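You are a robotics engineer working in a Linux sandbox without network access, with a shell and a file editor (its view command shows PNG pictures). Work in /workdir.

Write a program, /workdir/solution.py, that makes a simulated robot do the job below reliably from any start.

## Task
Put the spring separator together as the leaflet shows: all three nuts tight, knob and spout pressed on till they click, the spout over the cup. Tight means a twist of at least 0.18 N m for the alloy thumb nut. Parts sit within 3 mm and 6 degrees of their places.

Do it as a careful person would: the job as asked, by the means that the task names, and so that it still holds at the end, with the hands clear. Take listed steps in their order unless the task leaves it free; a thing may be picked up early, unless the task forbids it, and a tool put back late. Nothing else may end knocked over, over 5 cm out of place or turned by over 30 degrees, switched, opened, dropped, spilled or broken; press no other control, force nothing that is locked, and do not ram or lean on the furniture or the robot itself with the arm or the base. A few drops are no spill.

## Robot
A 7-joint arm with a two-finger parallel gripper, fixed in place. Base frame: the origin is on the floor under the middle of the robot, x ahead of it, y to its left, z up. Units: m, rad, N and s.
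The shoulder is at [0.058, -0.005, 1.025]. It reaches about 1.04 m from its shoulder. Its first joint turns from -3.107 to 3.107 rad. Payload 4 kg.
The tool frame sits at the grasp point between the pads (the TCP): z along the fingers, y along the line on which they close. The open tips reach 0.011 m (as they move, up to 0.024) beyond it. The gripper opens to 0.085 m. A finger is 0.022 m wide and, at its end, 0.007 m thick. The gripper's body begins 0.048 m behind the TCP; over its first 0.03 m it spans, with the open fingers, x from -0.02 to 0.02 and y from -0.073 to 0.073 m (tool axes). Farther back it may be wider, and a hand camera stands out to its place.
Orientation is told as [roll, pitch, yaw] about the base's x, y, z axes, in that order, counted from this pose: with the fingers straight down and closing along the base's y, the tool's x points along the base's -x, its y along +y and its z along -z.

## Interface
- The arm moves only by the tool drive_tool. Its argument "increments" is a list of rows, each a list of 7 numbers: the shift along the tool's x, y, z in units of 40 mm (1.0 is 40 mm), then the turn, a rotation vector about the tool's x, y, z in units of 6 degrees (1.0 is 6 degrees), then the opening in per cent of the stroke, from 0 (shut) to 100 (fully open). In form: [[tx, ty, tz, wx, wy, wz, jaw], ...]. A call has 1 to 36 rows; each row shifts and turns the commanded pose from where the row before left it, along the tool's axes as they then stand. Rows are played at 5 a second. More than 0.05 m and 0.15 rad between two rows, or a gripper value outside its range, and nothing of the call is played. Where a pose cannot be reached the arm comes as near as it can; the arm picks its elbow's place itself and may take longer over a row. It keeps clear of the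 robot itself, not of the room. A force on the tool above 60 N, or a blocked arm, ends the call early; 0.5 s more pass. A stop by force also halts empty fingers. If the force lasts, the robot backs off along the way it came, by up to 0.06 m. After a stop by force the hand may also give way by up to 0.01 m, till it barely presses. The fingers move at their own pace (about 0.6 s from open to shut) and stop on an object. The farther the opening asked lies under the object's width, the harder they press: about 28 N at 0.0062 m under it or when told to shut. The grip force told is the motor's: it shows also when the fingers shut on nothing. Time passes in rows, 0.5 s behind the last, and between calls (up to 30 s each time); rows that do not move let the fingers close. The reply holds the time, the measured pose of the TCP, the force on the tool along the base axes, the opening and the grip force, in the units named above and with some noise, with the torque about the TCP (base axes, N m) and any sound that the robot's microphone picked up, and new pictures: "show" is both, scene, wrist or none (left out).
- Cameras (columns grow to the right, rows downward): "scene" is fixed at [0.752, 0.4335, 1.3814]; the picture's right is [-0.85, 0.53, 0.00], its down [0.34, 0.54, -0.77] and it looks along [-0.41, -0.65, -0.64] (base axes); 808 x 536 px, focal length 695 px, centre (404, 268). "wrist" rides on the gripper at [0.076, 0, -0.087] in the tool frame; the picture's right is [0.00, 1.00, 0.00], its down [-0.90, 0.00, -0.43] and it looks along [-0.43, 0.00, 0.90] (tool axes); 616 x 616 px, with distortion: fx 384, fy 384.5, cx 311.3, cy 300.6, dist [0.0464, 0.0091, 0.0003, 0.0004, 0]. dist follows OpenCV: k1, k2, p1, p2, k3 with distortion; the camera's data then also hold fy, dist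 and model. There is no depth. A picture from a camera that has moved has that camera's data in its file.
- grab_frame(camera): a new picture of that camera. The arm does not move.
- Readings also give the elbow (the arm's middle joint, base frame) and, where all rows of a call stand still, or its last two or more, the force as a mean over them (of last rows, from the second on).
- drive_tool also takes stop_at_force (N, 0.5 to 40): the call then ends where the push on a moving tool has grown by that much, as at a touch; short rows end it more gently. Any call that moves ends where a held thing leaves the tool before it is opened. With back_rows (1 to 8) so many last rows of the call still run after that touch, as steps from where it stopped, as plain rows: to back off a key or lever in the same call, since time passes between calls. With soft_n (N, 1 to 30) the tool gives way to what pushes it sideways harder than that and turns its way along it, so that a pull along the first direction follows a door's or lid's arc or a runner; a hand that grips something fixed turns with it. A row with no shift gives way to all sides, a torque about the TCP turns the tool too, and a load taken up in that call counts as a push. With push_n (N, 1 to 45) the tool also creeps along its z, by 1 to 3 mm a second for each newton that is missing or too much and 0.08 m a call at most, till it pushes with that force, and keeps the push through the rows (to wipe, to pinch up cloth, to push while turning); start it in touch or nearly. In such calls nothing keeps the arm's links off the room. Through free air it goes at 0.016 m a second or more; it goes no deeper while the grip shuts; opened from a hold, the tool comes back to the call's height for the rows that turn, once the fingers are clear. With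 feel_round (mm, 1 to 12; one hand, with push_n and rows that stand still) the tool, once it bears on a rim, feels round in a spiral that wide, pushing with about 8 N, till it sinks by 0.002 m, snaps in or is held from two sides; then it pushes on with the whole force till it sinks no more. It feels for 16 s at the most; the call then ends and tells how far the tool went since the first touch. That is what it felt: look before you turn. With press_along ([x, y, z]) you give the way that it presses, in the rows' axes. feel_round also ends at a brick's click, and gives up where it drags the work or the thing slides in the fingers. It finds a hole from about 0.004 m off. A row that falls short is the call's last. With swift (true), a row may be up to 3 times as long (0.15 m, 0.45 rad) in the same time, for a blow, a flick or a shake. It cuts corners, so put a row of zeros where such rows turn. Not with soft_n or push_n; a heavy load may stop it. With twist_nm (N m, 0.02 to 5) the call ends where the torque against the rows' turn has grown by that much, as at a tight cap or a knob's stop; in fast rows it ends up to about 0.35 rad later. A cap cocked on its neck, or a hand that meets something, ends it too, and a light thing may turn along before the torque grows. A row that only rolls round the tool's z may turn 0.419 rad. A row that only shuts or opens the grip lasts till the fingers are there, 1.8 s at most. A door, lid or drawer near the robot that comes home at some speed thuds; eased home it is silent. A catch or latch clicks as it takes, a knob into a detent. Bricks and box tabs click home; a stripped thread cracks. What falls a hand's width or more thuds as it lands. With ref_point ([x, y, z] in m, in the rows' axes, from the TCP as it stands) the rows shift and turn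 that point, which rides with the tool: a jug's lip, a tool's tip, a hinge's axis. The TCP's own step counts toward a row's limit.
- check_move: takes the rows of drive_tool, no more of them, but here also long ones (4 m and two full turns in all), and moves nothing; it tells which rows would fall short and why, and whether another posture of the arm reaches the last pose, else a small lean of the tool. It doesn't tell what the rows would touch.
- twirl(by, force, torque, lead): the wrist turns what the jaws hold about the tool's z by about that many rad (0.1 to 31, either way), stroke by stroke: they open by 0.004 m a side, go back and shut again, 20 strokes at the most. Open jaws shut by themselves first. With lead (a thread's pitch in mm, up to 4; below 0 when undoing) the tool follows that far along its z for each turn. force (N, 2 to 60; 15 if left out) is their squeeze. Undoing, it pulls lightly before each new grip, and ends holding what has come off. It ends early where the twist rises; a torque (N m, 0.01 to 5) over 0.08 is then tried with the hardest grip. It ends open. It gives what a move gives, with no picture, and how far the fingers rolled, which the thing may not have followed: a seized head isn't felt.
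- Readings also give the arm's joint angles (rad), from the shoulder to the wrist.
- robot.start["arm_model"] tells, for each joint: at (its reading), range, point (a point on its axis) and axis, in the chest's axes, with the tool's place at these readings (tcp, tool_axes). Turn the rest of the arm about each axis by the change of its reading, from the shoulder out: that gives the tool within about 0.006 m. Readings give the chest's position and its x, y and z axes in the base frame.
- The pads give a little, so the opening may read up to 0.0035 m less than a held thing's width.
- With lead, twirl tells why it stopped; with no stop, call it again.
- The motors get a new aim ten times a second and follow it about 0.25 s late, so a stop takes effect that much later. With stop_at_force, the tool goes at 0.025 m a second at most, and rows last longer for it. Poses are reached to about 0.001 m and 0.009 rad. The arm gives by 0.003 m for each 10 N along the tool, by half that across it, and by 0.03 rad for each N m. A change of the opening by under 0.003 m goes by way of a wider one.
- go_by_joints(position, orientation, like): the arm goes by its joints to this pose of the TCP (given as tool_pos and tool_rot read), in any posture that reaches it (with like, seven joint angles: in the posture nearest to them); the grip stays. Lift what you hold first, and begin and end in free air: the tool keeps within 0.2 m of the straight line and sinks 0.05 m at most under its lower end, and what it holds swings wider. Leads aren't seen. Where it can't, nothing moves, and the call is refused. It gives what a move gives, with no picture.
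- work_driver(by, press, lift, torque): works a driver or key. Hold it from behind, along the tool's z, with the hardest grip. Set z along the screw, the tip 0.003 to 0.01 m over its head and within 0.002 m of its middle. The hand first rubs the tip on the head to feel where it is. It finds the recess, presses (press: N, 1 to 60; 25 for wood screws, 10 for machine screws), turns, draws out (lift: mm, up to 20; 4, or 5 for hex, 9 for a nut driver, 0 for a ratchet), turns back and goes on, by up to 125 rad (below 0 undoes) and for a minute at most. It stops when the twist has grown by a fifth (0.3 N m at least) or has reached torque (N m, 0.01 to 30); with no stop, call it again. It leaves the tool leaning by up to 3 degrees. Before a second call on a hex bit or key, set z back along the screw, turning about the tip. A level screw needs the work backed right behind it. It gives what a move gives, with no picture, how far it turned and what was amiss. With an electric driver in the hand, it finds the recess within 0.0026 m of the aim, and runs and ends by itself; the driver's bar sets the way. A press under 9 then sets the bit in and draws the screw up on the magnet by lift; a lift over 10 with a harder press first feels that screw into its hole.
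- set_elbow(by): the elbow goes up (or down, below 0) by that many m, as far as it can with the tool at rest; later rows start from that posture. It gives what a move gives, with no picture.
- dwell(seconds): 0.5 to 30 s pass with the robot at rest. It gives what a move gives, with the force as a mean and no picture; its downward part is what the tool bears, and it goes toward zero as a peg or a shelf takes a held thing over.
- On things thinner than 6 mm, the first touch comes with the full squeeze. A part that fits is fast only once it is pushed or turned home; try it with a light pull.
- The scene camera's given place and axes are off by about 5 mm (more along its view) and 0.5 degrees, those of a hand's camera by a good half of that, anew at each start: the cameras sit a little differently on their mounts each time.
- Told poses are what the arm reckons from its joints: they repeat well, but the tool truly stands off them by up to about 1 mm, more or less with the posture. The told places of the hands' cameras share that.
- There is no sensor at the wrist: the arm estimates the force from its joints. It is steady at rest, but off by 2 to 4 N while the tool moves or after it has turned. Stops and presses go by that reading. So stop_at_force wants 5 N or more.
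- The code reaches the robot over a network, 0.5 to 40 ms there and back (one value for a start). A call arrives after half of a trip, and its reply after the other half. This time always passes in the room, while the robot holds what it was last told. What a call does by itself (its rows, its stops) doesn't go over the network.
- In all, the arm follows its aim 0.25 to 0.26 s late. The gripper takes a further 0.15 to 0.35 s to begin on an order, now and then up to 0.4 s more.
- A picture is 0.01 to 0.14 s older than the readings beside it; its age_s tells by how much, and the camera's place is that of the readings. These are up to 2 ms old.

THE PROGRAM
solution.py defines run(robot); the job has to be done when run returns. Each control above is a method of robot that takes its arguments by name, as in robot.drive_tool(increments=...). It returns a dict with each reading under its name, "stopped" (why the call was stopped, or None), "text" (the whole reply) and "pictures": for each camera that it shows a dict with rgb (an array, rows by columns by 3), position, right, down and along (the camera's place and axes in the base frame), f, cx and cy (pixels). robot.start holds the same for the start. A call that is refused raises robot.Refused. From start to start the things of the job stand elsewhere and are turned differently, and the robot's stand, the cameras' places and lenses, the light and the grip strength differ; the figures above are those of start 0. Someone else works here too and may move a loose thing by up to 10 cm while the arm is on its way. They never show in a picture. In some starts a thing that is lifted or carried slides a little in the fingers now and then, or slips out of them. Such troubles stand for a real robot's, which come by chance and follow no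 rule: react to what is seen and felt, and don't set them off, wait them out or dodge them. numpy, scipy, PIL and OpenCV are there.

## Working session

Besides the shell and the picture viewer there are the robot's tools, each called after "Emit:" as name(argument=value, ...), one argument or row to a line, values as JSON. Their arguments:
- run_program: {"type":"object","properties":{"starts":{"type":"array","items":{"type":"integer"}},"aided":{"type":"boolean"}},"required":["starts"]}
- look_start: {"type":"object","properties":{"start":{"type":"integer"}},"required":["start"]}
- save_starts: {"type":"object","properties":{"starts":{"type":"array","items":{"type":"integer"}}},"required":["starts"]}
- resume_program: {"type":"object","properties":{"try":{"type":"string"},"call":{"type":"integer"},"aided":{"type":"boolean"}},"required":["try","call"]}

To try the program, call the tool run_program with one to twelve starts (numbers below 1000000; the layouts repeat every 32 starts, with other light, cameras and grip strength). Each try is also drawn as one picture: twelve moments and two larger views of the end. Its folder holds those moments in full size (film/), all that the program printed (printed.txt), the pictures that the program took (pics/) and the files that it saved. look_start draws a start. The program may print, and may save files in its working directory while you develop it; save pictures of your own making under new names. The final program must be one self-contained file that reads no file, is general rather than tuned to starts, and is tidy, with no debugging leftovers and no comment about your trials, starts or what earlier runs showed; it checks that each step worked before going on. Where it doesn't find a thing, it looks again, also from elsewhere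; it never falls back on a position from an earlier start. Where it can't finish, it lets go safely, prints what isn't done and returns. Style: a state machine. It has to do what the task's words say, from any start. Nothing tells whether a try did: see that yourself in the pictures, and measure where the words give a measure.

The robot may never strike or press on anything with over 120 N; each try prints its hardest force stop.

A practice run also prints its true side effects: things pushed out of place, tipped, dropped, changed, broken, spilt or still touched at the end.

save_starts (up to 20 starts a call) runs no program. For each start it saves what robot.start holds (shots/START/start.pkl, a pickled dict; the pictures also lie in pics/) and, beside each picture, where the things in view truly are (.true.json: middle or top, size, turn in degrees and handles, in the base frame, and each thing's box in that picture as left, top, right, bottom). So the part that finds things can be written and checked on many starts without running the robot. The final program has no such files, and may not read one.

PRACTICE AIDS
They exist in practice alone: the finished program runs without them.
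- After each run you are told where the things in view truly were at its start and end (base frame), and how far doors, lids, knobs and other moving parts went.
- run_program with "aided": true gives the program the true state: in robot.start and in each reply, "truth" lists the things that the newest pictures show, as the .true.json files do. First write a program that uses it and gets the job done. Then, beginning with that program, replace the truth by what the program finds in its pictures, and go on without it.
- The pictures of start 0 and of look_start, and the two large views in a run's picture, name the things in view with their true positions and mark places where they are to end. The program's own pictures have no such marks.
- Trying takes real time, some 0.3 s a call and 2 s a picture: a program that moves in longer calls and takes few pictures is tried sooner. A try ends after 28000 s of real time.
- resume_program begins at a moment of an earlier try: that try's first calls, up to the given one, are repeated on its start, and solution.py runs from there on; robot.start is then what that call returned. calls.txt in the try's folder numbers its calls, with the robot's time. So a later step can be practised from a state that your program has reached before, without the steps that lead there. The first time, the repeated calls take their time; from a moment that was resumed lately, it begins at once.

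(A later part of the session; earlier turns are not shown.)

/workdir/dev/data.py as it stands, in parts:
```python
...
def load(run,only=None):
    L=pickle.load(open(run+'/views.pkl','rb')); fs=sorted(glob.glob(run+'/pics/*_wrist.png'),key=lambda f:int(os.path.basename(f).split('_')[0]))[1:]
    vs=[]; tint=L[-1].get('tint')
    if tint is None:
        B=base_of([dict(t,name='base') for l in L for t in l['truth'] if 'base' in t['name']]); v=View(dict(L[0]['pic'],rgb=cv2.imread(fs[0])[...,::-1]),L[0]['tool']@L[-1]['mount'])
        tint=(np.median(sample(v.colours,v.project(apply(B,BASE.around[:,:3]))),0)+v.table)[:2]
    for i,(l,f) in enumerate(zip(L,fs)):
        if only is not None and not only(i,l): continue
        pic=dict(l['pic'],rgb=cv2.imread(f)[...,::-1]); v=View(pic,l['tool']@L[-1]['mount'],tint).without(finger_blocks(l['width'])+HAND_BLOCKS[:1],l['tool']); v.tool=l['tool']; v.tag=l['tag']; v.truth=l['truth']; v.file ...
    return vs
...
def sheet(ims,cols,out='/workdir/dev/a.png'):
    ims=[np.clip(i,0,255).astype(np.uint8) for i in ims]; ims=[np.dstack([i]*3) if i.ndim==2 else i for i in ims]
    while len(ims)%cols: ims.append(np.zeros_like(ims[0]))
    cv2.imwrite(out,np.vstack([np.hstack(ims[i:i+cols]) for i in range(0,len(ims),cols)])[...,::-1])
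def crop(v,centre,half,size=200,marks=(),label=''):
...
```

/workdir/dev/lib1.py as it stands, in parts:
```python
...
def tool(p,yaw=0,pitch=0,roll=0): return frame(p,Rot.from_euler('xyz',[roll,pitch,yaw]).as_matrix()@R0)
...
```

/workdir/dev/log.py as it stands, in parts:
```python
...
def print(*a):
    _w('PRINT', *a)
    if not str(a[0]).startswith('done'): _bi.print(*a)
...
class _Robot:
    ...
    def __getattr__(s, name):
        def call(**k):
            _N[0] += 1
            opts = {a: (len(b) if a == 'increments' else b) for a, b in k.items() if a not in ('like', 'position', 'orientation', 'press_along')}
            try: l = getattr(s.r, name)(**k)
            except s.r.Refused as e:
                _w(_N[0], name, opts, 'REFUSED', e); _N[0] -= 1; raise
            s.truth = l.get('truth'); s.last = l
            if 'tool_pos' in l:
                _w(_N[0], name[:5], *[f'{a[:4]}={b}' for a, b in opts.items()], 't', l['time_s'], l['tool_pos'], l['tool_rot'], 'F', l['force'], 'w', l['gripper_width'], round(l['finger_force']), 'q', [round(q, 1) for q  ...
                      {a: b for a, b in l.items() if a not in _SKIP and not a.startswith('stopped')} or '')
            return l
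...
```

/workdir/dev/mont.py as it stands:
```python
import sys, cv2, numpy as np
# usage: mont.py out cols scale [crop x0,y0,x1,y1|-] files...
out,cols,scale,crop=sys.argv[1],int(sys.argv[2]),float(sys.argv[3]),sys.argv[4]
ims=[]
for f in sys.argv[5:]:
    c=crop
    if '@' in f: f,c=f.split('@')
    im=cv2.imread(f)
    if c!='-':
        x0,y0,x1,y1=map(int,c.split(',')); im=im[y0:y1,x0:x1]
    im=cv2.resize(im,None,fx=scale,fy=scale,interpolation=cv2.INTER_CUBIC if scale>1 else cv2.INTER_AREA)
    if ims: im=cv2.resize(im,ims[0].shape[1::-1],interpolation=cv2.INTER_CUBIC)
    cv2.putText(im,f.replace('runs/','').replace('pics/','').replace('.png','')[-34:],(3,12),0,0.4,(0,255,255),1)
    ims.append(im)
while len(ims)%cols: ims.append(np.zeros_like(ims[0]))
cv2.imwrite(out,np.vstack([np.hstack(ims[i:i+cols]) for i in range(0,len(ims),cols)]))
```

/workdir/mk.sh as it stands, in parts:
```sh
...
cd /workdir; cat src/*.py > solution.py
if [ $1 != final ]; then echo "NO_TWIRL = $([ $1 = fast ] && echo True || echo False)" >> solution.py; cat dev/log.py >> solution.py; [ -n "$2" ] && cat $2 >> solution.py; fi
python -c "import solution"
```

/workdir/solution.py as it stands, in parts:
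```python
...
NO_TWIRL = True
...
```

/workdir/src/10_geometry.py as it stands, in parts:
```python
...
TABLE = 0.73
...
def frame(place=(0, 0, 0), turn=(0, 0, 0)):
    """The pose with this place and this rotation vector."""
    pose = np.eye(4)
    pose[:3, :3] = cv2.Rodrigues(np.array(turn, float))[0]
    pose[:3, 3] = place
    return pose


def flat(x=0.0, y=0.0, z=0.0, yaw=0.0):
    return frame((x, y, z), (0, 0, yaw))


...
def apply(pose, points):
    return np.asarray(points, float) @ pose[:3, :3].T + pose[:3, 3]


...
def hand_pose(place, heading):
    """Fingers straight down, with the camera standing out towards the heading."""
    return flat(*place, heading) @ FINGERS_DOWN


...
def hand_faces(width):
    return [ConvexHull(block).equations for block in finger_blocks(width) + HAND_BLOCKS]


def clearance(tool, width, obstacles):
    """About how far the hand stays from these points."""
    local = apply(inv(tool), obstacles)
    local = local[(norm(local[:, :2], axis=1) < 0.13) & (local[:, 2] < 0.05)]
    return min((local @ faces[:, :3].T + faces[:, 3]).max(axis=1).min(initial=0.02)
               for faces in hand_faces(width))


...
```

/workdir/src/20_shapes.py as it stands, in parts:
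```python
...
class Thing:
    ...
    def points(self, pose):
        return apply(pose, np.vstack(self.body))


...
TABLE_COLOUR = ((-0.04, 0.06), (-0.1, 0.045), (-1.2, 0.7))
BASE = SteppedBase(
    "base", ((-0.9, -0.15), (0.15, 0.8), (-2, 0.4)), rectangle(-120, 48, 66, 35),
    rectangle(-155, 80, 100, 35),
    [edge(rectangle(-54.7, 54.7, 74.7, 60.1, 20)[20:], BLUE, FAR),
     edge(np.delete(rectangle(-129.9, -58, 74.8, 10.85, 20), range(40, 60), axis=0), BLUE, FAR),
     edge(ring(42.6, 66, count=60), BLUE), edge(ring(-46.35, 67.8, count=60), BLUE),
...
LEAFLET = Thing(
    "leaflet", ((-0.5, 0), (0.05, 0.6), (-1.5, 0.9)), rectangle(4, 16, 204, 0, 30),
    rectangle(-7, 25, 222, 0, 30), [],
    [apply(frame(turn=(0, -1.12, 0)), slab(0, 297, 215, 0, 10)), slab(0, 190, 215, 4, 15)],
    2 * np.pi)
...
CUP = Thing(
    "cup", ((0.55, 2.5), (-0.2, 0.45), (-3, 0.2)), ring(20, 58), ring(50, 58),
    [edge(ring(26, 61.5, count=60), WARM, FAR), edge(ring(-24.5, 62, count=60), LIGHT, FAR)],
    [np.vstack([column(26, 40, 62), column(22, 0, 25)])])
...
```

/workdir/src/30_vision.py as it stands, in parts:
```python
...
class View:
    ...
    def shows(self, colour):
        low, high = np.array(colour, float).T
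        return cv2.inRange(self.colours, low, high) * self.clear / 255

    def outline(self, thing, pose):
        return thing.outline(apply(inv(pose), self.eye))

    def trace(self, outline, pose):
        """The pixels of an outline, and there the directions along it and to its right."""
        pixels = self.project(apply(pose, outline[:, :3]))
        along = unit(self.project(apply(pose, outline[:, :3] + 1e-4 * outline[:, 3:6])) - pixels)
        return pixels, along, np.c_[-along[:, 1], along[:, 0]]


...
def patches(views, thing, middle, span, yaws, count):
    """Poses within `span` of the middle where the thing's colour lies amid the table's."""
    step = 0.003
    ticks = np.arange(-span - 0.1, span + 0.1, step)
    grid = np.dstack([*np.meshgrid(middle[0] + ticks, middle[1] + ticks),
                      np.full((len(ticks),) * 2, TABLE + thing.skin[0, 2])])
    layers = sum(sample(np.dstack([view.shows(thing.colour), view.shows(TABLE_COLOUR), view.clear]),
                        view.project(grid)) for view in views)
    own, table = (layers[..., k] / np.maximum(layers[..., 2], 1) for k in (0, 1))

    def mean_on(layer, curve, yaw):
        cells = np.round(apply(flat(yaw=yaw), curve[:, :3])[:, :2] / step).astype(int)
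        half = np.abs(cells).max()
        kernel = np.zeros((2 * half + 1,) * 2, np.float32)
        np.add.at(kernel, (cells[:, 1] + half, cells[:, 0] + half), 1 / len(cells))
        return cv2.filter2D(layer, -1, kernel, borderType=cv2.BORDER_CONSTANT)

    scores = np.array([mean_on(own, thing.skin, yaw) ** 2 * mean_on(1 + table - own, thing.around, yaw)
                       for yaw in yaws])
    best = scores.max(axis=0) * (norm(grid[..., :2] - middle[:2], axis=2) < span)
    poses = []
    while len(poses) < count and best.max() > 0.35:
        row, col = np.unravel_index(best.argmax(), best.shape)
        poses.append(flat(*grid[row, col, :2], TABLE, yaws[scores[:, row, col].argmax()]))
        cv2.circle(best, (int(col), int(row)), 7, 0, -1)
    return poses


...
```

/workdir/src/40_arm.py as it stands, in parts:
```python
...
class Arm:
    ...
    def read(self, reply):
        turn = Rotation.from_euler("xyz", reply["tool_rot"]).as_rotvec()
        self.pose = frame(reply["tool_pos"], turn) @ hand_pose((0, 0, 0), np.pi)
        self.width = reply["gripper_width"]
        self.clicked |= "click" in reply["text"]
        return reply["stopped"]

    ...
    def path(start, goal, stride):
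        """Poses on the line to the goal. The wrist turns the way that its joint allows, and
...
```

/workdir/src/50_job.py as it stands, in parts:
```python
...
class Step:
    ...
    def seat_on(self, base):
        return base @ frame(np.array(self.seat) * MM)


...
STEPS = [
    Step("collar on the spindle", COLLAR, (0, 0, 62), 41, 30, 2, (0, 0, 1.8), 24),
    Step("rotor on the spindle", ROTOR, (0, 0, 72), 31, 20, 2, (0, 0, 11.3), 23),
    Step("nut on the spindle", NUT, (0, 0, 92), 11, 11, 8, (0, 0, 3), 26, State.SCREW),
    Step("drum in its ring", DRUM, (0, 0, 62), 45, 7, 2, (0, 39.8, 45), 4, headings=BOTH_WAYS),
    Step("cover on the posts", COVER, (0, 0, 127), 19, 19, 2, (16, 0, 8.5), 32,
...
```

```bash
cd /workdir; du -sh runs/011*; df -h . | tail -1; grep -n "==" runs/011_start3/trace.txt | sed -n 48,62p; head -400 runs/011_start3/trace.txt | grep -E "FIT|OVER|BASE|LOOK.*tool|== locate|feel" | head -120 | cut -c1-200
```

```text
37M	runs/011_start1
1.2G	runs/011_start16
1.6G	runs/011_start3
/dev/vda        252G  4.7G   77G   6% /
331:== locate cup in its ring call 222
335:== grasp cup in its ring call 225
349:== set_down cup in its ring call 235
356:== locate cup in its ring call 241
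361:== grasp cup in its ring call 245
372:== carry cup in its ring call 252
380:== insert cup in its ring call 256
392:== release cup in its ring call 266
395:== inspect cup in its ring call 268
400:== locate knob on its peg call 270
405:== grasp knob on its peg call 274
418:== set_down knob on its peg call 283
425:== locate knob on its peg call 289
430:== grasp knob on its peg call 293
442:== set_down knob on its peg call 301
6 LOOK 1 real 17 [0.432, 0.278, 0.735] yaw -25.0 tilt 0 z [0.73, 0.74] in tool [-85.5 111.9 308.1]
   BASE [634.9  240.19] deg 0.09 leaflet (array([1005.71,  147.53]), -99) [('funnel', [737.0, 96.0]), ('spout', [737.0, 20.0]), ('knob', [475.0, -73.0]), ('cup', [770.0, 430.0]), ('nut', [492.0, 4.0])
== locate collar on the spindle call 21
25 LOOK 9 real 76 [0.432, 0.278, 0.735] yaw -25.0 tilt 0 z [0.73, 0.74] in tool [ -0.6  -0.3 100. ]
30 LOOK 10 real 81 [0.432, 0.278, 0.735] yaw -25.0 tilt 0 z [0.73, 0.74] in tool [-0.4 -0.5 21.1]
   FIT grasp collar q 0.96 d(tool) [-0.19  0.08  0.  ] deg [0. 0. 0.]
32 LOOK 11 real 84 [0.432, 0.278, 0.735] yaw -25.0 tilt 0 z [0.73, 0.74] in tool [-0.4 -0.6 21.2]
   FIT grasp collar q 0.92 d(tool) [-0.26  0.19  0.  ] deg [ 0. -0.  0.]
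   FIT follow_part collar q 0.92 d(tool) [ 0.07  0.19 -0.62] deg [ 0.07 -0.97  0.  ]
37 LOOK 12 real 93 [0.635, 0.24, 0.85] yaw -25.0 tilt 0 z [0.845, 0.855] in tool [-0.2 -0.5 20.8]
   FIT follow_part collar q 1.00 d(tool) [-0.29  0.22 -0.26] deg [-0.03 -2.15 -0.  ]
   FIT carry base q 0.82 d(tool) [-0.2   0.27 -0.  ] deg [-0.  -0.   0.1]
   OVER SEAT -0.1 False
51 LOOK 13 real 110 [0.635, 0.24, 0.797] yaw -25.0 tilt 0 z [0.792, 0.802] in tool [ 0.3  0.5 88.9]
   FIT inspect collar q 0.55 d(tool) [-4.99  0.12  8.94] deg [-0.  0. -0.]
== locate rotor on the spindle call 51
55 LOOK 14 real 115 [0.478, 0.407, 0.74] yaw -173.0 tilt 0 z [0.73, 0.75] in tool [  1.2  -0.1 105.3]
66 LOOK 15 real 125 [0.478, 0.407, 0.74] yaw -173.0 tilt 0 z [0.73, 0.75] in tool [ 0.7 -0.  25.9]
   FIT grasp rotor q 0.80 d(tool) [ 0.09 -0.04  0.  ] deg [ 0.   -0.   -0.16]
68 LOOK 16 real 127 [0.478, 0.407, 0.74] yaw -173.0 tilt 0 z [0.73, 0.75] in tool [ 1.1  0.  25. ]
   FIT grasp rotor q 0.82 d(tool) [-0.14  0.17 -0.  ] deg [-0.    0.    0.61]
   FIT follow_part rotor q 0.90 d(tool) [-0.29  0.18  0.27] deg [-0.16 -0.04  0.09]
73 LOOK 17 real 137 [0.634, 0.239, 0.855] yaw -90.0 tilt 0 z [0.844, 0.865] in tool [-0.1  0.  24.7]
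   FIT follow_part rotor q 0.84 d(tool) [-0.11  0.15  0.22] deg [-0.32 -0.34 -0.02]
   FIT carry base q 0.90 d(tool) [ 0.1   0.25 -0.  ] deg [-0.   -0.   -0.05]
   OVER SEAT -0.0 False
86 LOOK 18 real 151 [0.635, 0.24, 0.812] yaw -90.0 tilt 0 z [0.802, 0.822] in tool [ 0.2 -0.3 93.4]
   FIT inspect rotor q 0.92 d(tool) [-0.04  0.69 -0.56] deg [-0.    0.    0.35]
== locate nut on the spindle call 86
90 LOOK 19 real 156 [0.749, 0.179, 0.737] yaw 112.0 tilt 0 z [0.73, 0.745] in tool [  0.9  -0.  100.2]
98 LOOK 20 real 164 [0.749, 0.179, 0.737] yaw 112.0 tilt 0 z [0.73, 0.745] in tool [ 0.4  0.  20.1]
   FIT grasp nut q 0.93 d(tool) [ 0.33  0.12 -0.  ] deg [0. 0. 0.]
100 LOOK 21 real 166 [0.749, 0.178, 0.738] yaw 111.0 tilt 1 z [0.73, 0.745] in tool [-0.1  0.9 18.9]
   FIT grasp nut q 0.82 d(tool) [ 0.24  0.36 -0.  ] deg [0. 0. 0.]
   FIT follow_part nut q 0.75 d(tool) [ 1.19  0.23 -1.11] deg [-0.19  0.4   0.  ]
105 LOOK 22 real 175 [0.635, 0.24, 0.853] yaw 171.0 tilt 1 z [0.845, 0.86] in tool [-0.4  0.2 19.1]
   FIT follow_part nut q 0.93 d(tool) [-0.83  0.31  1.12] deg [-0.32 -1.33 -0.  ]
   FIT carry base q 0.92 d(tool) [ 0.04  0.17 -0.  ] deg [0.   0.   0.05]
   OVER SEAT 6.1 False
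   OVER SEAT 6.1 False
112 LOOK 23 real 182 [0.635, 0.24, 0.836] yaw 171.0 tilt 0 z [0.828, 0.843] in tool [-0.4  0.7 89.2]
   FIT inspect nut q 0.93 d(tool) [ 0.66  0.03 -7.72] deg [0. 0. 0.]
== locate drum in its ring call 112
116 LOOK 24 real 186 [0.608, 0.402, 0.762] yaw -116.0 tilt 0 z [0.73, 0.795] in tool [ -0.4 -40.5 117.1]
121 LOOK 25 real 193 [0.608, 0.402, 0.762] yaw -116.0 tilt 0 z [0.73, 0.795] in tool [ -0.4 -39.5  37.6]
   FIT grasp drum q 0.78 d(tool) [-0.46  0.06 -0.  ] deg [0. 0. 0.]
123 LOOK 26 real 195 [0.609, 0.402, 0.763] yaw -116.0 tilt 0 z [0.73, 0.795] in tool [  0.4 -39.3  37.5]
   FIT grasp drum q 0.78 d(tool) [0.09 0.38 0.  ] deg [-0. -0.  0.]
   FIT follow_part drum q 0.85 d(tool) [ 0.11  0.58 -0.21] deg [-0.01 -0.08  0.  ]
128 LOOK 27 real 204 [0.635, 0.24, 0.882] yaw -101.0 tilt 0 z [0.85, 0.915] in tool [ -0.  -39.5  38.2]
   FIT follow_part drum q 0.84 d(tool) [ 0.35  0.38 -0.08] deg [0.12 0.15 0.  ]
   FIT carry base q 0.93 d(tool) [0.23 0.09 0.  ] deg [-0.   -0.    0.04]
   OVER SEAT -0.3 False
142 LOOK 28 real 217 [0.636, 0.24, 0.824] yaw -101.0 tilt 0 z [0.792, 0.857] in tool [  0.2 -39.  106.8]
   FIT inspect drum q 0.48 d(tool) [ 0.3   0.62 -0.41] deg [ 0.  0. -0.]
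== locate cover on the posts call 142
146 LOOK 29 real 221 [0.634, 0.007, 0.742] yaw 80.0 tilt 0 z [0.73, 0.754] in tool [ 16.2   0.3 100.5]
150 LOOK 30 real 227 [0.634, 0.007, 0.742] yaw 80.0 tilt 0 z [0.73, 0.754] in tool [16.3 -0.3 20.5]
   FIT grasp cover q 0.88 d(tool) [ 0.04 -0.12 -0.  ] deg [-0.   -0.    0.04]
152 LOOK 31 real 230 [0.634, 0.007, 0.742] yaw 80.0 tilt 0 z [0.73, 0.754] in tool [16.  -0.2 21. ]
   FIT grasp cover q 0.92 d(tool) [0.13 0.25 0.  ] deg [ 0.    0.   -0.11]
   FIT follow_part cover q 0.95 d(tool) [ 0.17  0.25 -0.19] deg [ 0.02 -0.01 -0.1 ]
157 LOOK 32 real 241 [0.635, 0.24, 0.9] yaw -90.0 tilt 0 z [0.888, 0.912] in tool [16.1 -0.3 20.9]
   FIT follow_part cover q 0.80 d(tool) [ 0.68  0.3  -0.35] deg [ 0.12 -0.33 -0.08]
   FIT carry base q 0.98 d(tool) [-0.07  0.14 -0.  ] deg [ 0. -0. -0.]
   OVER SEAT -0.1 False
171 LOOK 33 real 252 [0.635, 0.24, 0.869] yaw -90.0 tilt 0 z [0.857, 0.881] in tool [16.6 -0.7 89.3]
   FIT inspect cover q 0.78 d(tool) [-0.23 -0.22 -0.39] deg [-0.    0.   -0.36]
== locate nut on the left post call 171
174 LOOK 34 real 257 [0.41, 0.101, 0.737] yaw 33.0 tilt 0 z [0.73, 0.745] in tool [ -1.   -1.2 100. ]
179 LOOK 35 real 261 [0.41, 0.101, 0.737] yaw 33.0 tilt 0 z [0.73, 0.745] in tool [ 0.  -0.1 19.5]
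   FIT grasp nut q 0.87 d(tool) [ 0.04  0.03 -0.  ] deg [0. 0. 0.]
181 LOOK 36 real 263 [0.41, 0.101, 0.738] yaw 33.0 tilt 2 z [0.73, 0.746] in tool [ 0.3 -0.2 19.2]
   FIT grasp nut q 0.82 d(tool) [-0.29  0.08  0.  ] deg [-0.  0.  0.]
   FIT follow_part nut q 0.95 d(tool) [ 2.85  0.14 -3.46] deg [-0.59  2.32  0.  ]
186 LOOK 37 real 273 [0.634, 0.3, 0.896] yaw 18.0 tilt 2 z [0.888, 0.904] in tool [-0.2  0.3 19.4]
   FIT follow_part nut q 0.95 d(tool) [ 3.46  0.18 -4.13] deg [-0.72  2.7   0.  ]
   FIT carry base q 0.77 d(tool) [-0.15  0.    0.  ] deg [-0.   -0.   -0.15]
   FIT carry cover q 0.87 d(tool) [ 0.5  0.3 -0. ] deg [-0.   -0.   -0.11]
   OVER SEAT 5.4 False
   OVER SEAT 5.4 False
194 LOOK 38 real 281 [0.635, 0.3, 0.876] yaw 17.0 tilt 0 z [0.869, 0.884] in tool [ 0.8  0.5 89.6]
   FIT inspect nut q 1.00 d(tool) [-0.13 -0.15 -6.33] deg [0. 0. 0.]
== locate nut on the right post call 194
197 LOOK 39 real 284 [0.491, 0.004, 0.737] yaw 44.0 tilt 0 z [0.73, 0.745] in tool [ -0.2   0.5 100. ]
206 LOOK 40 real 289 [0.491, 0.004, 0.737] yaw 44.0 tilt 0 z [0.73, 0.745] in tool [-0.2  0.3 20. ]
   FIT grasp nut q 0.85 d(tool) [-0.12  0.25  0.  ] deg [0. 0. 0.]
208 LOOK 41 real 291 [0.491, 0.004, 0.738] yaw 44.0 tilt 1 z [0.73, 0.745] in tool [-0.4  0.3 19.1]
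   FIT grasp nut q 0.80 d(tool) [-0.29  0.35  0.  ] deg [ 0. -0. -0.]
   FIT follow_part nut q 0.86 d(tool) [ 1.94  0.2  -2.49] deg [0.38 1.54 0.  ]
213 LOOK 42 real 297 [0.635, 0.179, 0.896] yaw 44.0 tilt 1 z [0.888, 0.904] in tool [-0.6  0.2 19.3]
   FIT follow_part nut q 0.86 d(tool) [ 3.01  0.15 -3.64] deg [0.33 2.49 0.  ]
   FIT carry base q 0.73 d(tool) [-0.14 -0.2  -0.  ] deg [-0.   -0.    0.11]
   FIT carry cover q 0.87 d(tool) [0.25 0.51 0.  ] deg [ 0.    0.   -0.29]
   OVER SEAT 6.0 False
   OVER SEAT 6.0 False
222 LOOK 43 real 307 [0.635, 0.18, 0.876] yaw 44.0 tilt 0 z [0.869, 0.884] in tool [ 0.5  0.5 90.4]
   FIT inspect nut q 0.97 d(tool) [-0.04 -0.13 -6.51] deg [ 0.  0. -0.]
== locate cup in its ring call 222
225 LOOK 44 real 310 [0.77, 0.429, 0.761] yaw -129.0 tilt 0 z [0.73, 0.792] in tool [-35.4   1.7 114.8]
232 LOOK 45 real 315 [0.77, 0.429, 0.761] yaw -129.0 tilt 0 z [0.73, 0.792] in tool [-7.7  0.1 40.6]
   FIT grasp cup q 0.81 d(tool) [0.25 0.02 0.09] deg [0. 0. 0.]
234 LOOK 46 real 318 [0.77, 0.43, 0.761] yaw -129.0 tilt 0 z [0.73, 0.793] in tool [-7.3 -0.1 41.3]
   FIT grasp cup q 0.70 d(tool) [0.07 0.26 0.03] deg [-0. -0.  0.]
   FIT follow_part cup q 0.88 d(tool) [-22.23   2.67 -15.5 ] deg [ -1.46 -28.1   -2.28]
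== locate cup in its ring call 241
245 LOOK 47 real 335 [0.555, 0.46, 0.761] yaw -114.0 tilt 0 z [0.73, 0.792] in tool [  0.5  -0.4 117.9]
249 LOOK 48 real 340 [0.555, 0.46, 0.761] yaw -114.0 tilt 0 z [0.73, 0.792] in tool [ 0.6 -0.1 37.5]
   FIT grasp cup q 0.85 d(tool) [-0.48  0.38 -0.  ] deg [0. 0. 0.]
251 LOOK 49 real 342 [0.555, 0.46, 0.762] yaw -114.0 tilt 0 z [0.731, 0.793] in tool [ 0.4  0.2 36.8]
   FIT grasp cup q 0.86 d(tool) [-0.85  0.21 -0.  ] deg [-0.  0. -0.]
   FIT follow_part cup q 1.00 d(tool) [ 1.26  0.96 -1.4 ] deg [-0.93  0.95 -0.  ]
256 LOOK 50 real 348 [0.54, 0.24, 0.794] yaw -129.0 tilt 0 z [0.763, 0.826] in tool [ 0.7  0.1 36.9]
   FIT follow_part cup q 0.95 d(tool) [ 0.59  0.75 -1.03] deg [-0.62  0.67  0.  ]
   FIT carry base q 1.00 d(tool) [ 0.3  -0.31  0.  ] deg [-0.   -0.   -0.19]
   FIT carry cover q 0.57 d(tool) [ 0.32  0.28 -0.  ] deg [-0.  -0.  -0.2]
   OVER SEAT -1.0 False
270 LOOK 51 real 359 [0.541, 0.24, 0.773] yaw -129.0 tilt 0 z [0.742, 0.804] in tool [  0.4   0.8 105.3]
   FIT inspect cup q 0.90 d(tool) [-0.33  0.36  2.18] deg [-0.  0.  0.]
== locate knob on its peg call 270
```

```bash
cd /workdir; python - <<'E'
import pickle,glob,os
for r in ('runs/011_start3','runs/011_start16'):
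    L=pickle.load(open(r+'/views.pkl','rb')); pickle.dump(L[:70],open(r+'/views.pkl','wb'))
    for f in glob.glob(r+'/pics/*'):
        if int(os.path.basename(f).split('_')[0])>460: os.remove(f)
    t=open(r+'/trace.txt').readlines()[:520]; open(r+'/trace.txt','w').writelines(t)
p='dev/log.py'; s=open(p).read()
s=s.replace("            _N[0] += 1\n","            _N[0] += 1\n            if _N[0] > 1100 or _tm.time() - s.t0 > (1100 if NO_TWIRL else 2700): raise SystemError('watchdog')\n")
open(p,'w').write(s)
p='dev/data.py'; s=open(p).read()
s=s.replace("L[-1]['mount'],tint)","(L[-1]['mount'] if i<9 else l['mount']),tint)")
open(p,'w').write(s)
E
du -sh runs/011*; cd dev; cat > t7.py <<'E'
from data import *
ims=[]
for r in ('011_start3','011_start1','011_start16'):
    vs=load('/workdir/runs/'+r,lambda i,l:i in(2,3))
    for v in vs: ims+=[cv2.resize(v.rgb,None,fx=.6,fy=.6),cv2.resize(np.dstack([v.shows(LEAFLET.colour),v.shows(TABLE_COLOUR),0*v.clear])*255,None,fx=.6,fy=.6)]
sheet(ims,4)
E
python t7.py; grep BASE ../runs/011_start1/trace.txt ../runs/011_start16/trace.txt | cut -c1-130
```

```text
37M	runs/011_start1
38M	runs/011_start16
47M	runs/011_start3
../runs/011_start1/trace.txt:   BASE [584.94 239.96] deg 0.09 leaflet (array([833.87, 284.66]), -92) [('funnel', [685.0, 111.0]), 
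../runs/011_start1/trace.txt:   BASE [584.94 239.96] deg 0.09 leaflet (array([833.87, 281.66]), -92) [('funnel', [685.0, 111.0]), 
../runs/011_start1/trace.txt:   BASE [584.94 239.96] deg 0.09 leaflet (array([836.93, 283.56]), -91) [('funnel', [686.0, 110.0]), 
../runs/011_start1/trace.txt:   BASE [584.94 239.96] deg 0.09 leaflet (array([833.87, 281.66]), -92) [('funnel', [685.0, 110.0]), 
../runs/011_start1/trace.txt:   BASE [584.94 239.96] deg 0.09 leaflet (array([833.87, 284.66]), -92) [('funnel', [685.0, 110.0]), 
../runs/011_start1/trace.txt:   BASE [584.94 239.96] deg 0.09 leaflet (array([836.93, 283.56]), -91) [('funnel', [685.0, 110.0]), 
../runs/011_start1/trace.txt:   BASE [584.94 239.96] deg 0.09 leaflet (array([836.93, 283.56]), -91) [('funnel', [686.0, 109.0]), 
../runs/011_start16/trace.txt:   BASE [534.48  89.62] deg 0.02 leaflet (array([842.78,  45.45]), -106) [('funnel', [537.0, -62.0])
```

View /workdir/dev/a.png

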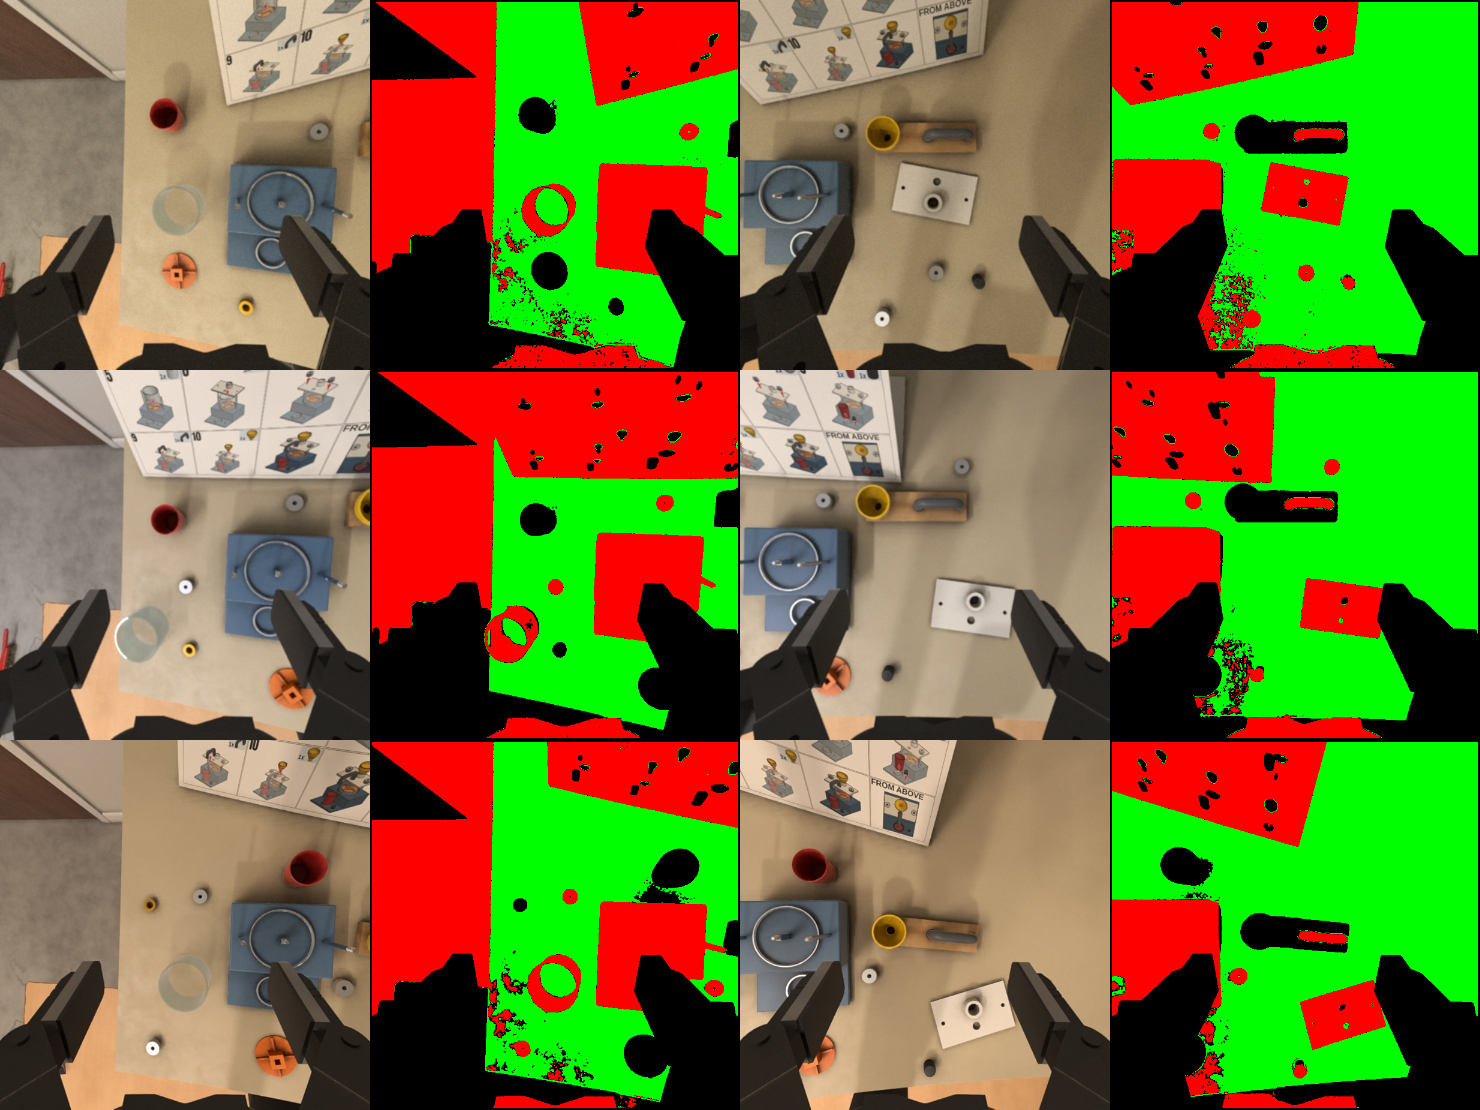

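```bash
cd /workdir; python - <<'E'
p='src/30_vision.py'; s=open(p).read()
s=s.replace('''    step = 0.003
    ticks = np.arange(-span - 0.1, span + 0.1, step)
''','''    step, half_side = 0.003, span + norm(thing.around[:, :2], axis=1).max()
    ticks = np.arange(-half_side, half_side, step)
''')
open(p,'w').write(s)
E
cd dev; cat > t8.py <<'E'
from data import *
B=flat(0.585,0.24,TABLE)
for k in (7,8):
  obs=np.vstack([BASE.points(B)]+[s.thing.points(s.seat_on(B)) for s in STEPS[:k]])
  for w in (0.038,0.030):
    print(k,w,[(h,round(clearance(hand_pose(apply(B,(-.1,-.053,.041)),np.radians(h)),w,obs)*1000,1).item()) for h in range(-180,-30,10)])
ims=[]
for r in ('011_start3',):
    vs=load('/workdir/runs/'+r,lambda i,l:i<56 and (l['tag'] in('carry','inspect') or (l['tag']=='grasp' and l['held'] is not None)))
    for v in vs:
        st=STEPS[v.log['step']]; th=st.thing; pose=v.log['seat'] if v.tag=='inspect' else v.tool@v.log['held']
        if v.log['step']!=6 and v.i!=46: ims.append(crop(v,th.points(pose).mean(0),norm(th.points(frame())[:,:2],axis=1).max()*1.3+0.006,270,[(v.trace(v.outline(th,pose),pose)[0][::2],(0,255,0))],f'{v.i} {v.tag}'))
sheet(ims,6)
E
python t8.py
```

```text
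7 0.038 [(-180, -7.0), (-170, -7.0), (-160, -7.0), (-150, -7.0), (-140, -7.0), (-130, -5.4), (-120, -1.7), (-110, -1.1), (-100, -1.4), (-90, -1.2), (-80, -1.7), (-70, -0.6), (-60, -0.9), (-50, -2.0), (-40, -3.0)]
7 0.03 [(-180, -7.0), (-170, -7.0), (-160, -7.0), (-150, -7.0), (-140, -7.0), (-130, -5.4), (-120, -1.7), (-110, 1.1), (-100, 0.7), (-90, 1.0), (-80, 0.3), (-70, 0.4), (-60, -0.9), (-50, -2.0), (-40, -3.0)]
8 0.038 [(-180, -7.0), (-170, -7.0), (-160, -8.4), (-150, -7.0), (-140, -7.0), (-130, -5.4), (-120, -1.7), (-110, -1.1), (-100, -1.4), (-90, -1.2), (-80, -1.7), (-70, -0.6), (-60, -1.8), (-50, -4.0), (-40, -6.7)]
8 0.03 [(-180, -7.0), (-170, -7.0), (-160, -9.8), (-150, -7.0), (-140, -7.0), (-130, -5.4), (-120, -1.7), (-110, 1.1), (-100, 0.7), (-90, 1.0), (-80, 0.3), (-70, 0.4), (-60, -1.8), (-50, -4.0), (-40, -6.7)]
```

View /workdir/dev/a.png

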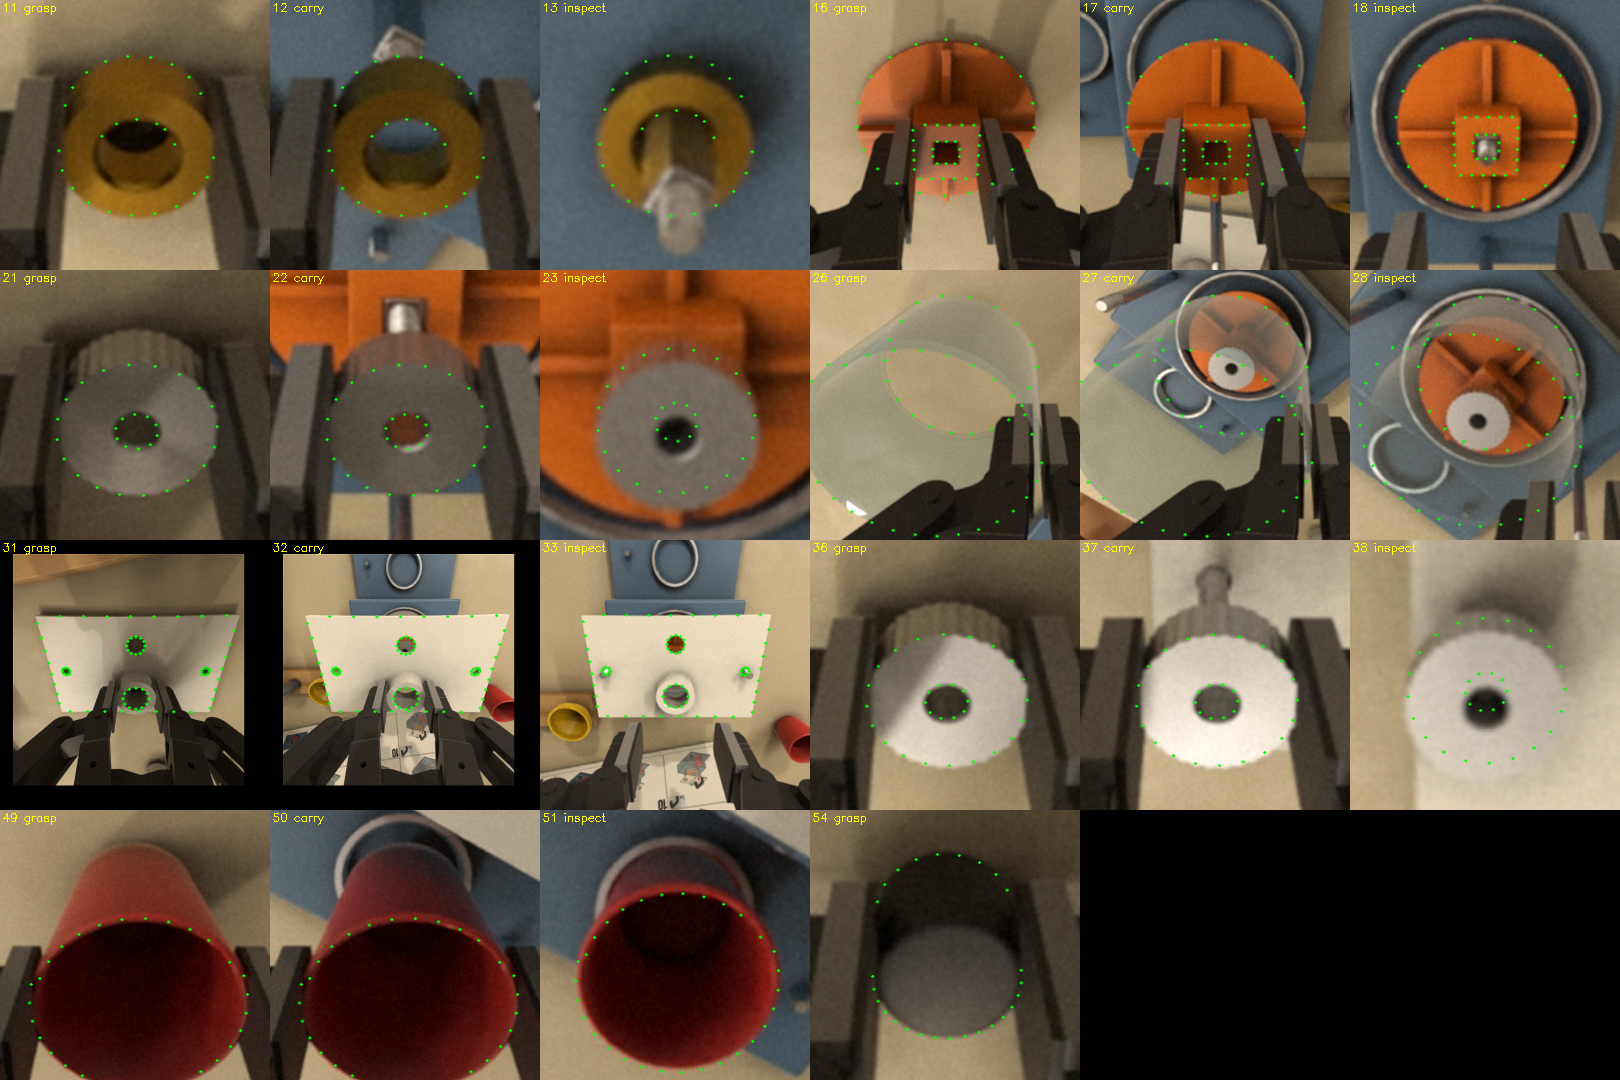

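```bash
cd /workdir/dev; cat > t8.py <<'E'
from data import *
B=flat(0.585,0.24,TABLE)
for k in (7,8):
  obs=np.vstack([BASE.points(B)]+[s.thing.points(s.seat_on(B)) for s in STEPS[:k]]); obs=obs[obs[:,2]>0.745]
  for w,z,p in ((0.029,.044,0),(0.029,.046,0),(0.029,.044,0.15),(0.029,.044,-0.15)):
    c=[(h,round(clearance(hand_pose(apply(B,(-.1,-.053,z-.024)),np.radians(h))@frame(turn=(0,p,0))@flat(z=-.024),w,obs)*1000).__int__()) for h in range(-180,180,10)]
    print(k,w,z,p,[a for a in c if a[1]>1])
E
python t8.py; grep -n -i -A14 "knob_over\|TRUE.*knob" ../runs/008_start1/printed.txt | tail -32 | cut -c1-210
```

```text
7 0.029 0.044 0 []
7 0.029 0.046 0 []
7 0.029 0.044 0.15 [(-50, 4), (70, 3)]
7 0.029 0.044 -0.15 [(-180, 5), (-170, 3), (-160, 2), (-150, 3), (-140, 4), (-130, 5), (-120, 5), (-110, 5), (130, 4), (140, 3), (150, 2), (160, 3), (170, 5)]
8 0.029 0.044 0 []
8 0.029 0.046 0 []
8 0.029 0.044 0.15 [(70, 3)]
8 0.029 0.044 -0.15 [(-130, 4), (-120, 5), (-110, 5)]
63- fine 441.1 [0.4855, 0.1874, 0.7876] [0.004, 0.005, -0.705] F [-1.6, 1.3, -0.6] M [-0.04, -0.19, -0.1] w 0.0216 34.5 q7 1.681  
64-down 442.4 [0.4859, 0.1872, 0.7844] [0.009, 0.005, -0.705] F [-0.2, -0.4, 0.8] M [-0.24, -0.07, -0.02] w 0.0216 34.4 q7 1.679 stopped in row 4: the force on the tool changed by as much as was asked; the comm
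65:   TRUE {'name': 'black speed knob', 'centre': [0.486, 0.188, 0.764], 'yaw': 126.0, 'tilt': 1, 'foot_top_z': [0.755, 0.774]}
66-push6 444.3 [0.4862, 0.187, 0.7832] [0.009, 0.002, -0.698] F [0.8, -0.3, 6.4] M [-0.11, -0.15, 0.06] w 0.0216 34.5 q7 1.681  
67:   TRUE {'name': 'black speed knob', 'centre': [0.486, 0.187, 0.763], 'yaw': 127.0, 'tilt': 1, 'foot_top_z': [0.754, 0.772]}
68-push10 446.2 [0.4867, 0.1871, 0.7829] [0.014, 0.002, -0.698] F [0.0, -1.5, 9.8] M [0.02, -0.17, 0.15] w 0.0216 34.5 q7 1.681  
69:   TRUE {'name': 'black speed knob', 'centre': [0.487, 0.188, 0.763], 'yaw': 127.0, 'tilt': 1, 'foot_top_z': [0.754, 0.772]}
70-push15 448.1 [0.4866, 0.187, 0.7827] [0.017, 0.002, -0.7] F [-0.5, -2.0, 14.3] M [0.08, -0.08, 0.09] w 0.0216 34.9 q7 1.681  
71:   TRUE {'name': 'black speed knob', 'centre': [0.487, 0.187, 0.763], 'yaw': 127.0, 'tilt': 1, 'foot_top_z': [0.753, 0.772]}
72-push20 450.1 [0.4869, 0.1868, 0.7824] [0.021, 0.005, -0.698] F [-3.0, -2.3, 20.8] M [0.21, 0.08, 0.19] w 0.0216 35.1 q7 1.684  
73:   TRUE {'name': 'black speed knob', 'centre': [0.487, 0.187, 0.763], 'yaw': 127.0, 'tilt': 1, 'foot_top_z': [0.753, 0.772]}
74-push25 452.0 [0.4867, 0.1867, 0.7822] [0.025, 0.007, -0.702] F [-3.9, -5.0, 24.7] M [0.36, 0.14, 0.13] w 0.0216 34.6 q7 1.682  
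75:   TRUE {'name': 'black speed knob', 'centre': [0.487, 0.187, 0.762], 'yaw': 127.0, 'tilt': 2, 'foot_top_z': [0.753, 0.772]}
76-pull 453.0 [0.4857, 0.1861, 0.7828] [0.018, 0.01, -0.703] F [0.8, -1.0, 1.7] M [0.11, 0.34, 0.1] w 0.0216 34.6 q7 1.682 stopped in row 2: the force on the tool changed by as much as was asked; the commanded 
77:   TRUE {'name': 'black speed knob', 'centre': [0.486, 0.187, 0.763], 'yaw': 126.0, 'tilt': 1, 'foot_top_z': [0.754, 0.772]}
78-grip 454.3 [0.4868, 0.1856, 0.7847] [0.013, 0.003, -0.7] F [0.9, -3.4, 4.4] M [0.25, 0.23, -0.04] w 0.0344 0.1 q7 1.681  
79-move 455.4 [0.4844, 0.1882, 0.82] [-0.012, -0.005, -0.7] F [-0.3, 0.1, -0.1] M [0.19, 0.01, -0.15] w 0.0344 0.2 q7 1.688  
80:   TRUE {'name': 'black speed knob', 'centre': [0.485, 0.188, 0.753], 'yaw': 130.0, 'tilt': 0, 'foot_top_z': [0.744, 0.762]}
81-move 457.2 [0.4855, 0.1898, 0.9599] [-0.012, -0.005, -0.7] F [0.1, -0.9, -0.7] M [0.14, 0.2, -0.04] w 0.0344 0.0 q7 1.784  
82-move 459.1 [0.6854, 0.0241, 0.9605] [-0.002, 0.002, -1.571] F [-3.9, 0.5, -0.4] M [-0.45, -0.24, 0.1] w 0.0344 0.0 q7 1.445  
83-move 460.9 [0.6849, 0.0241, 0.83] [0.001, -0.007, -1.569] F [-3.0, -0.6, -0.3] M [0.12, -0.34, 0.15] w 0.0404 0.2 q7 1.408  
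84-   TRUE {'name': 'grey outlet spout', 'centre': [0.685, -0.002, 0.765], 'yaw': 0.0, 'tilt': 0, 'foot_top_z': [0.736, 0.793]}
85-   TRUE {'name': 'funnel and spout holder', 'centre': [0.685, 0.04, 0.739], 'yaw': -90.0, 'tilt': 0, 'foot_top_z': [0.73, 0.748]}
86-move 462.4 [0.6845, 0.024, 0.7906] [0.001, -0.007, -1.569] F [-3.2, -0.3, 0.4] M [-0.06, -0.23, 0.18] w 0.0404 0.1 q7 1.401  
87- fine 463.2 [0.6854, 0.023, 0.7902] [-0.001, 0.002, -1.569] F [-2.9, 0.0, -0.2] M [-0.1, -0.19, 0.23] w 0.0404 0.0 q7 1.408  
88- fine 463.9 [0.6855, 0.023, 0.7904] [0.0, 0.0, -1.569] F [-3.1, -0.1, -0.5] M [-0.04, -0.18, 0.23] w 0.0404 0.0 q7 1.408  
89- fine 464.6 [0.6852, 0.0243, 0.7892] [0.0, 0.0, -1.569] F [-2.8, -1.2, -0.4] M [0.12, -0.32, 0.3] w 0.0404 0.1 q7 1.407  
90- fine 465.4 [0.6847, 0.0229, 0.7903] [0.0, 0.0, -1.569] F [-2.5, -0.2, -1.1] M [-0.02, -0.25, 0.22] w 0.0404 0.1 q7 1.408  
91- fine 466.1 [0.6847, 0.023, 0.7903] [-0.001, 0.0, -1.569] F [-2.5, -0.3, -1.0] M [-0.03, -0.31, 0.23] w 0.0404 0.1 q7 1.408  
92-grip 467.4 [0.6855, 0.0234, 0.7904] [0.0, 0.0, -1.569] F [-2.7, 0.2, -0.2] M [-0.09, -0.3, 0.17] w 0.018 34.5 q7 1.408  
93-   TRUE {'name': 'grey outlet spout', 'centre': [0.685, -0.002, 0.765], 'yaw': 0.0, 'tilt': 0, 'foot_top_z': [0.736, 0.793]}
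94-   TRUE {'name': 'funnel and spout holder', 'centre': [0.685, 0.04, 0.739], 'yaw': -90.0, 'tilt': 0, 'foot_top_z': [0.73, 0.748]}
```

```bash
cd /workdir/dev; cat > t8.py <<'E'
from data import *
B=flat(0.585,0.24,TABLE)
def cl(T,w,obs):
    loc=apply(inv(T),obs); d=np.array([(loc@f[:,:3].T+f[:,3]).max(1) for f in hand_faces(w)]); b,i=np.unravel_index(d.argmin(),d.shape)
    return f"{d.min()*1000:.0f}(b{b}@{','.join('%d'%x for x in apply(inv(B),obs[i])*1000)})"
obs=np.vstack([BASE.points(B),CUP.points(STEPS[7].seat_on(B))]); obs=obs[obs[:,2]>0.755]
print(cl(hand_pose((.4859,.1872,.7835),np.pi-.7),.0216,obs),cl(hand_pose((.4868,.1856,.7847),np.pi-.7),.0344,obs))
for k in (7,8):
  obs=np.vstack([BASE.points(B)]+[s.thing.points(s.seat_on(B)) for s in STEPS[:k]]); obs=obs[obs[:,2]>0.745]
  for w,z,p in ((0.029,.044,0),(0.029,.051,0),(0.001,.052,0),(0.029,.044,-.24)):
    print(k,w,z,p,*[f"{h}:"+cl(hand_pose(apply(B,(-.1,-.053,z-.024)),np.radians(h))@frame(turn=(0,p,0))@flat(z=-.024),w,obs) for h in range(-150,-40,15)])
E
python t8.py; python mont.py a.png 3 0.65 - ../shots/10/pics/000_scene.png@430,0,780,330 ../shots/11/pics/000_scene.png@300,0,580,264 ../shots/0/pics/000_scene.png@440,0,790,330; python mont.py a.png 3 1.5 - ../shots/10/pics/000_scene.png@430,0,780,330 ../shots/11/pics/000_scene.png@300,0,580,264 ../shots/0/pics/000_scene.png@440,0,790,330
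```

```text
-4(b4@-83,-23,74) -4(b4@-79,-20,74)
7 0.029 0.044 0 -150:-4(b11@-45,-45,133) -135:-4(b11@-45,-24,133) -120:-2(b9@-45,-38,133) -105:-0(b5@-31,-66,133) -90:0(b5@-31,-59,133) -75:0(b5@-31,-38,133) -60:-1(b9@-45,-66,133) -45:-3(b9@-45,-52,133)
7 0.029 0.051 0 -150:3(b9@-45,-73,133) -135:3(b9@-45,-59,133) -120:3(b5@-38,-73,133) -105:-1(b5@-38,-73,133) -90:-1(b5@-31,-59,133) -75:-1(b5@-38,-31,133) -60:-2(b5@-38,-24,133) -45:-1(b5@-45,-10,133)
7 0.001 0.052 0 -150:4(b9@-45,-73,133) -135:4(b9@-45,-59,133) -120:2(b5@-45,-73,133) -105:-3(b5@-38,-73,133) -90:-1(b5@-31,-59,133) -75:-3(b5@-38,-31,133) -60:-3(b5@-45,-17,133) -45:-1(b5@-45,-10,133)
7 0.029 0.044 -0.24 -150:3(b0@-102,-25,20) -135:5(b0@-106,-23,20) -120:8(b5@-55,-68,62) -105:5(b5@-55,-61,62) -90:1(b5@-55,-75,62) -75:-2(b5@-55,-61,62) -60:-4(b9@-45,-73,133) -45:-13(b9@-45,-73,133)
8 0.029 0.044 0 -150:-6(b4@-117,-13,74) -135:-4(b11@-45,-24,133) -120:-2(b9@-45,-38,133) -105:-0(b5@-31,-66,133) -90:0(b5@-31,-59,133) -75:0(b5@-31,-38,133) -60:-2(b7@-87,-25,63) -45:-3(b5@-75,-17,74)
8 0.029 0.051 0 -150:-5(b4@-114,-17,74) -135:-2(b6@-102,-25,74) -120:2(b6@-106,-23,74) -105:-1(b5@-38,-73,133) -90:-1(b5@-31,-59,133) -75:-1(b5@-38,-31,133) -60:-2(b5@-38,-24,133) -45:-3(b5@-79,-20,74)
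8 0.001 0.052 0 -150:-1(b4@-106,-23,74) -135:3(b6@-97,-25,74) -120:2(b5@-45,-73,133) -105:-3(b5@-38,-73,133) -90:-1(b5@-31,-59,133) -75:-3(b5@-38,-31,133) -60:-3(b5@-45,-17,133) -45:-1(b5@-45,-10,133)
8 0.029 0.044 -0.24 -150:2(b6@-106,-23,63) -135:5(b0@-106,-23,20) -120:8(b5@-55,-68,62) -105:5(b5@-55,-61,62) -90:1(b5@-55,-75,62) -75:-2(b5@-55,-61,62) -60:-4(b9@-45,-73,133) -45:-13(b9@-45,-73,133)
```

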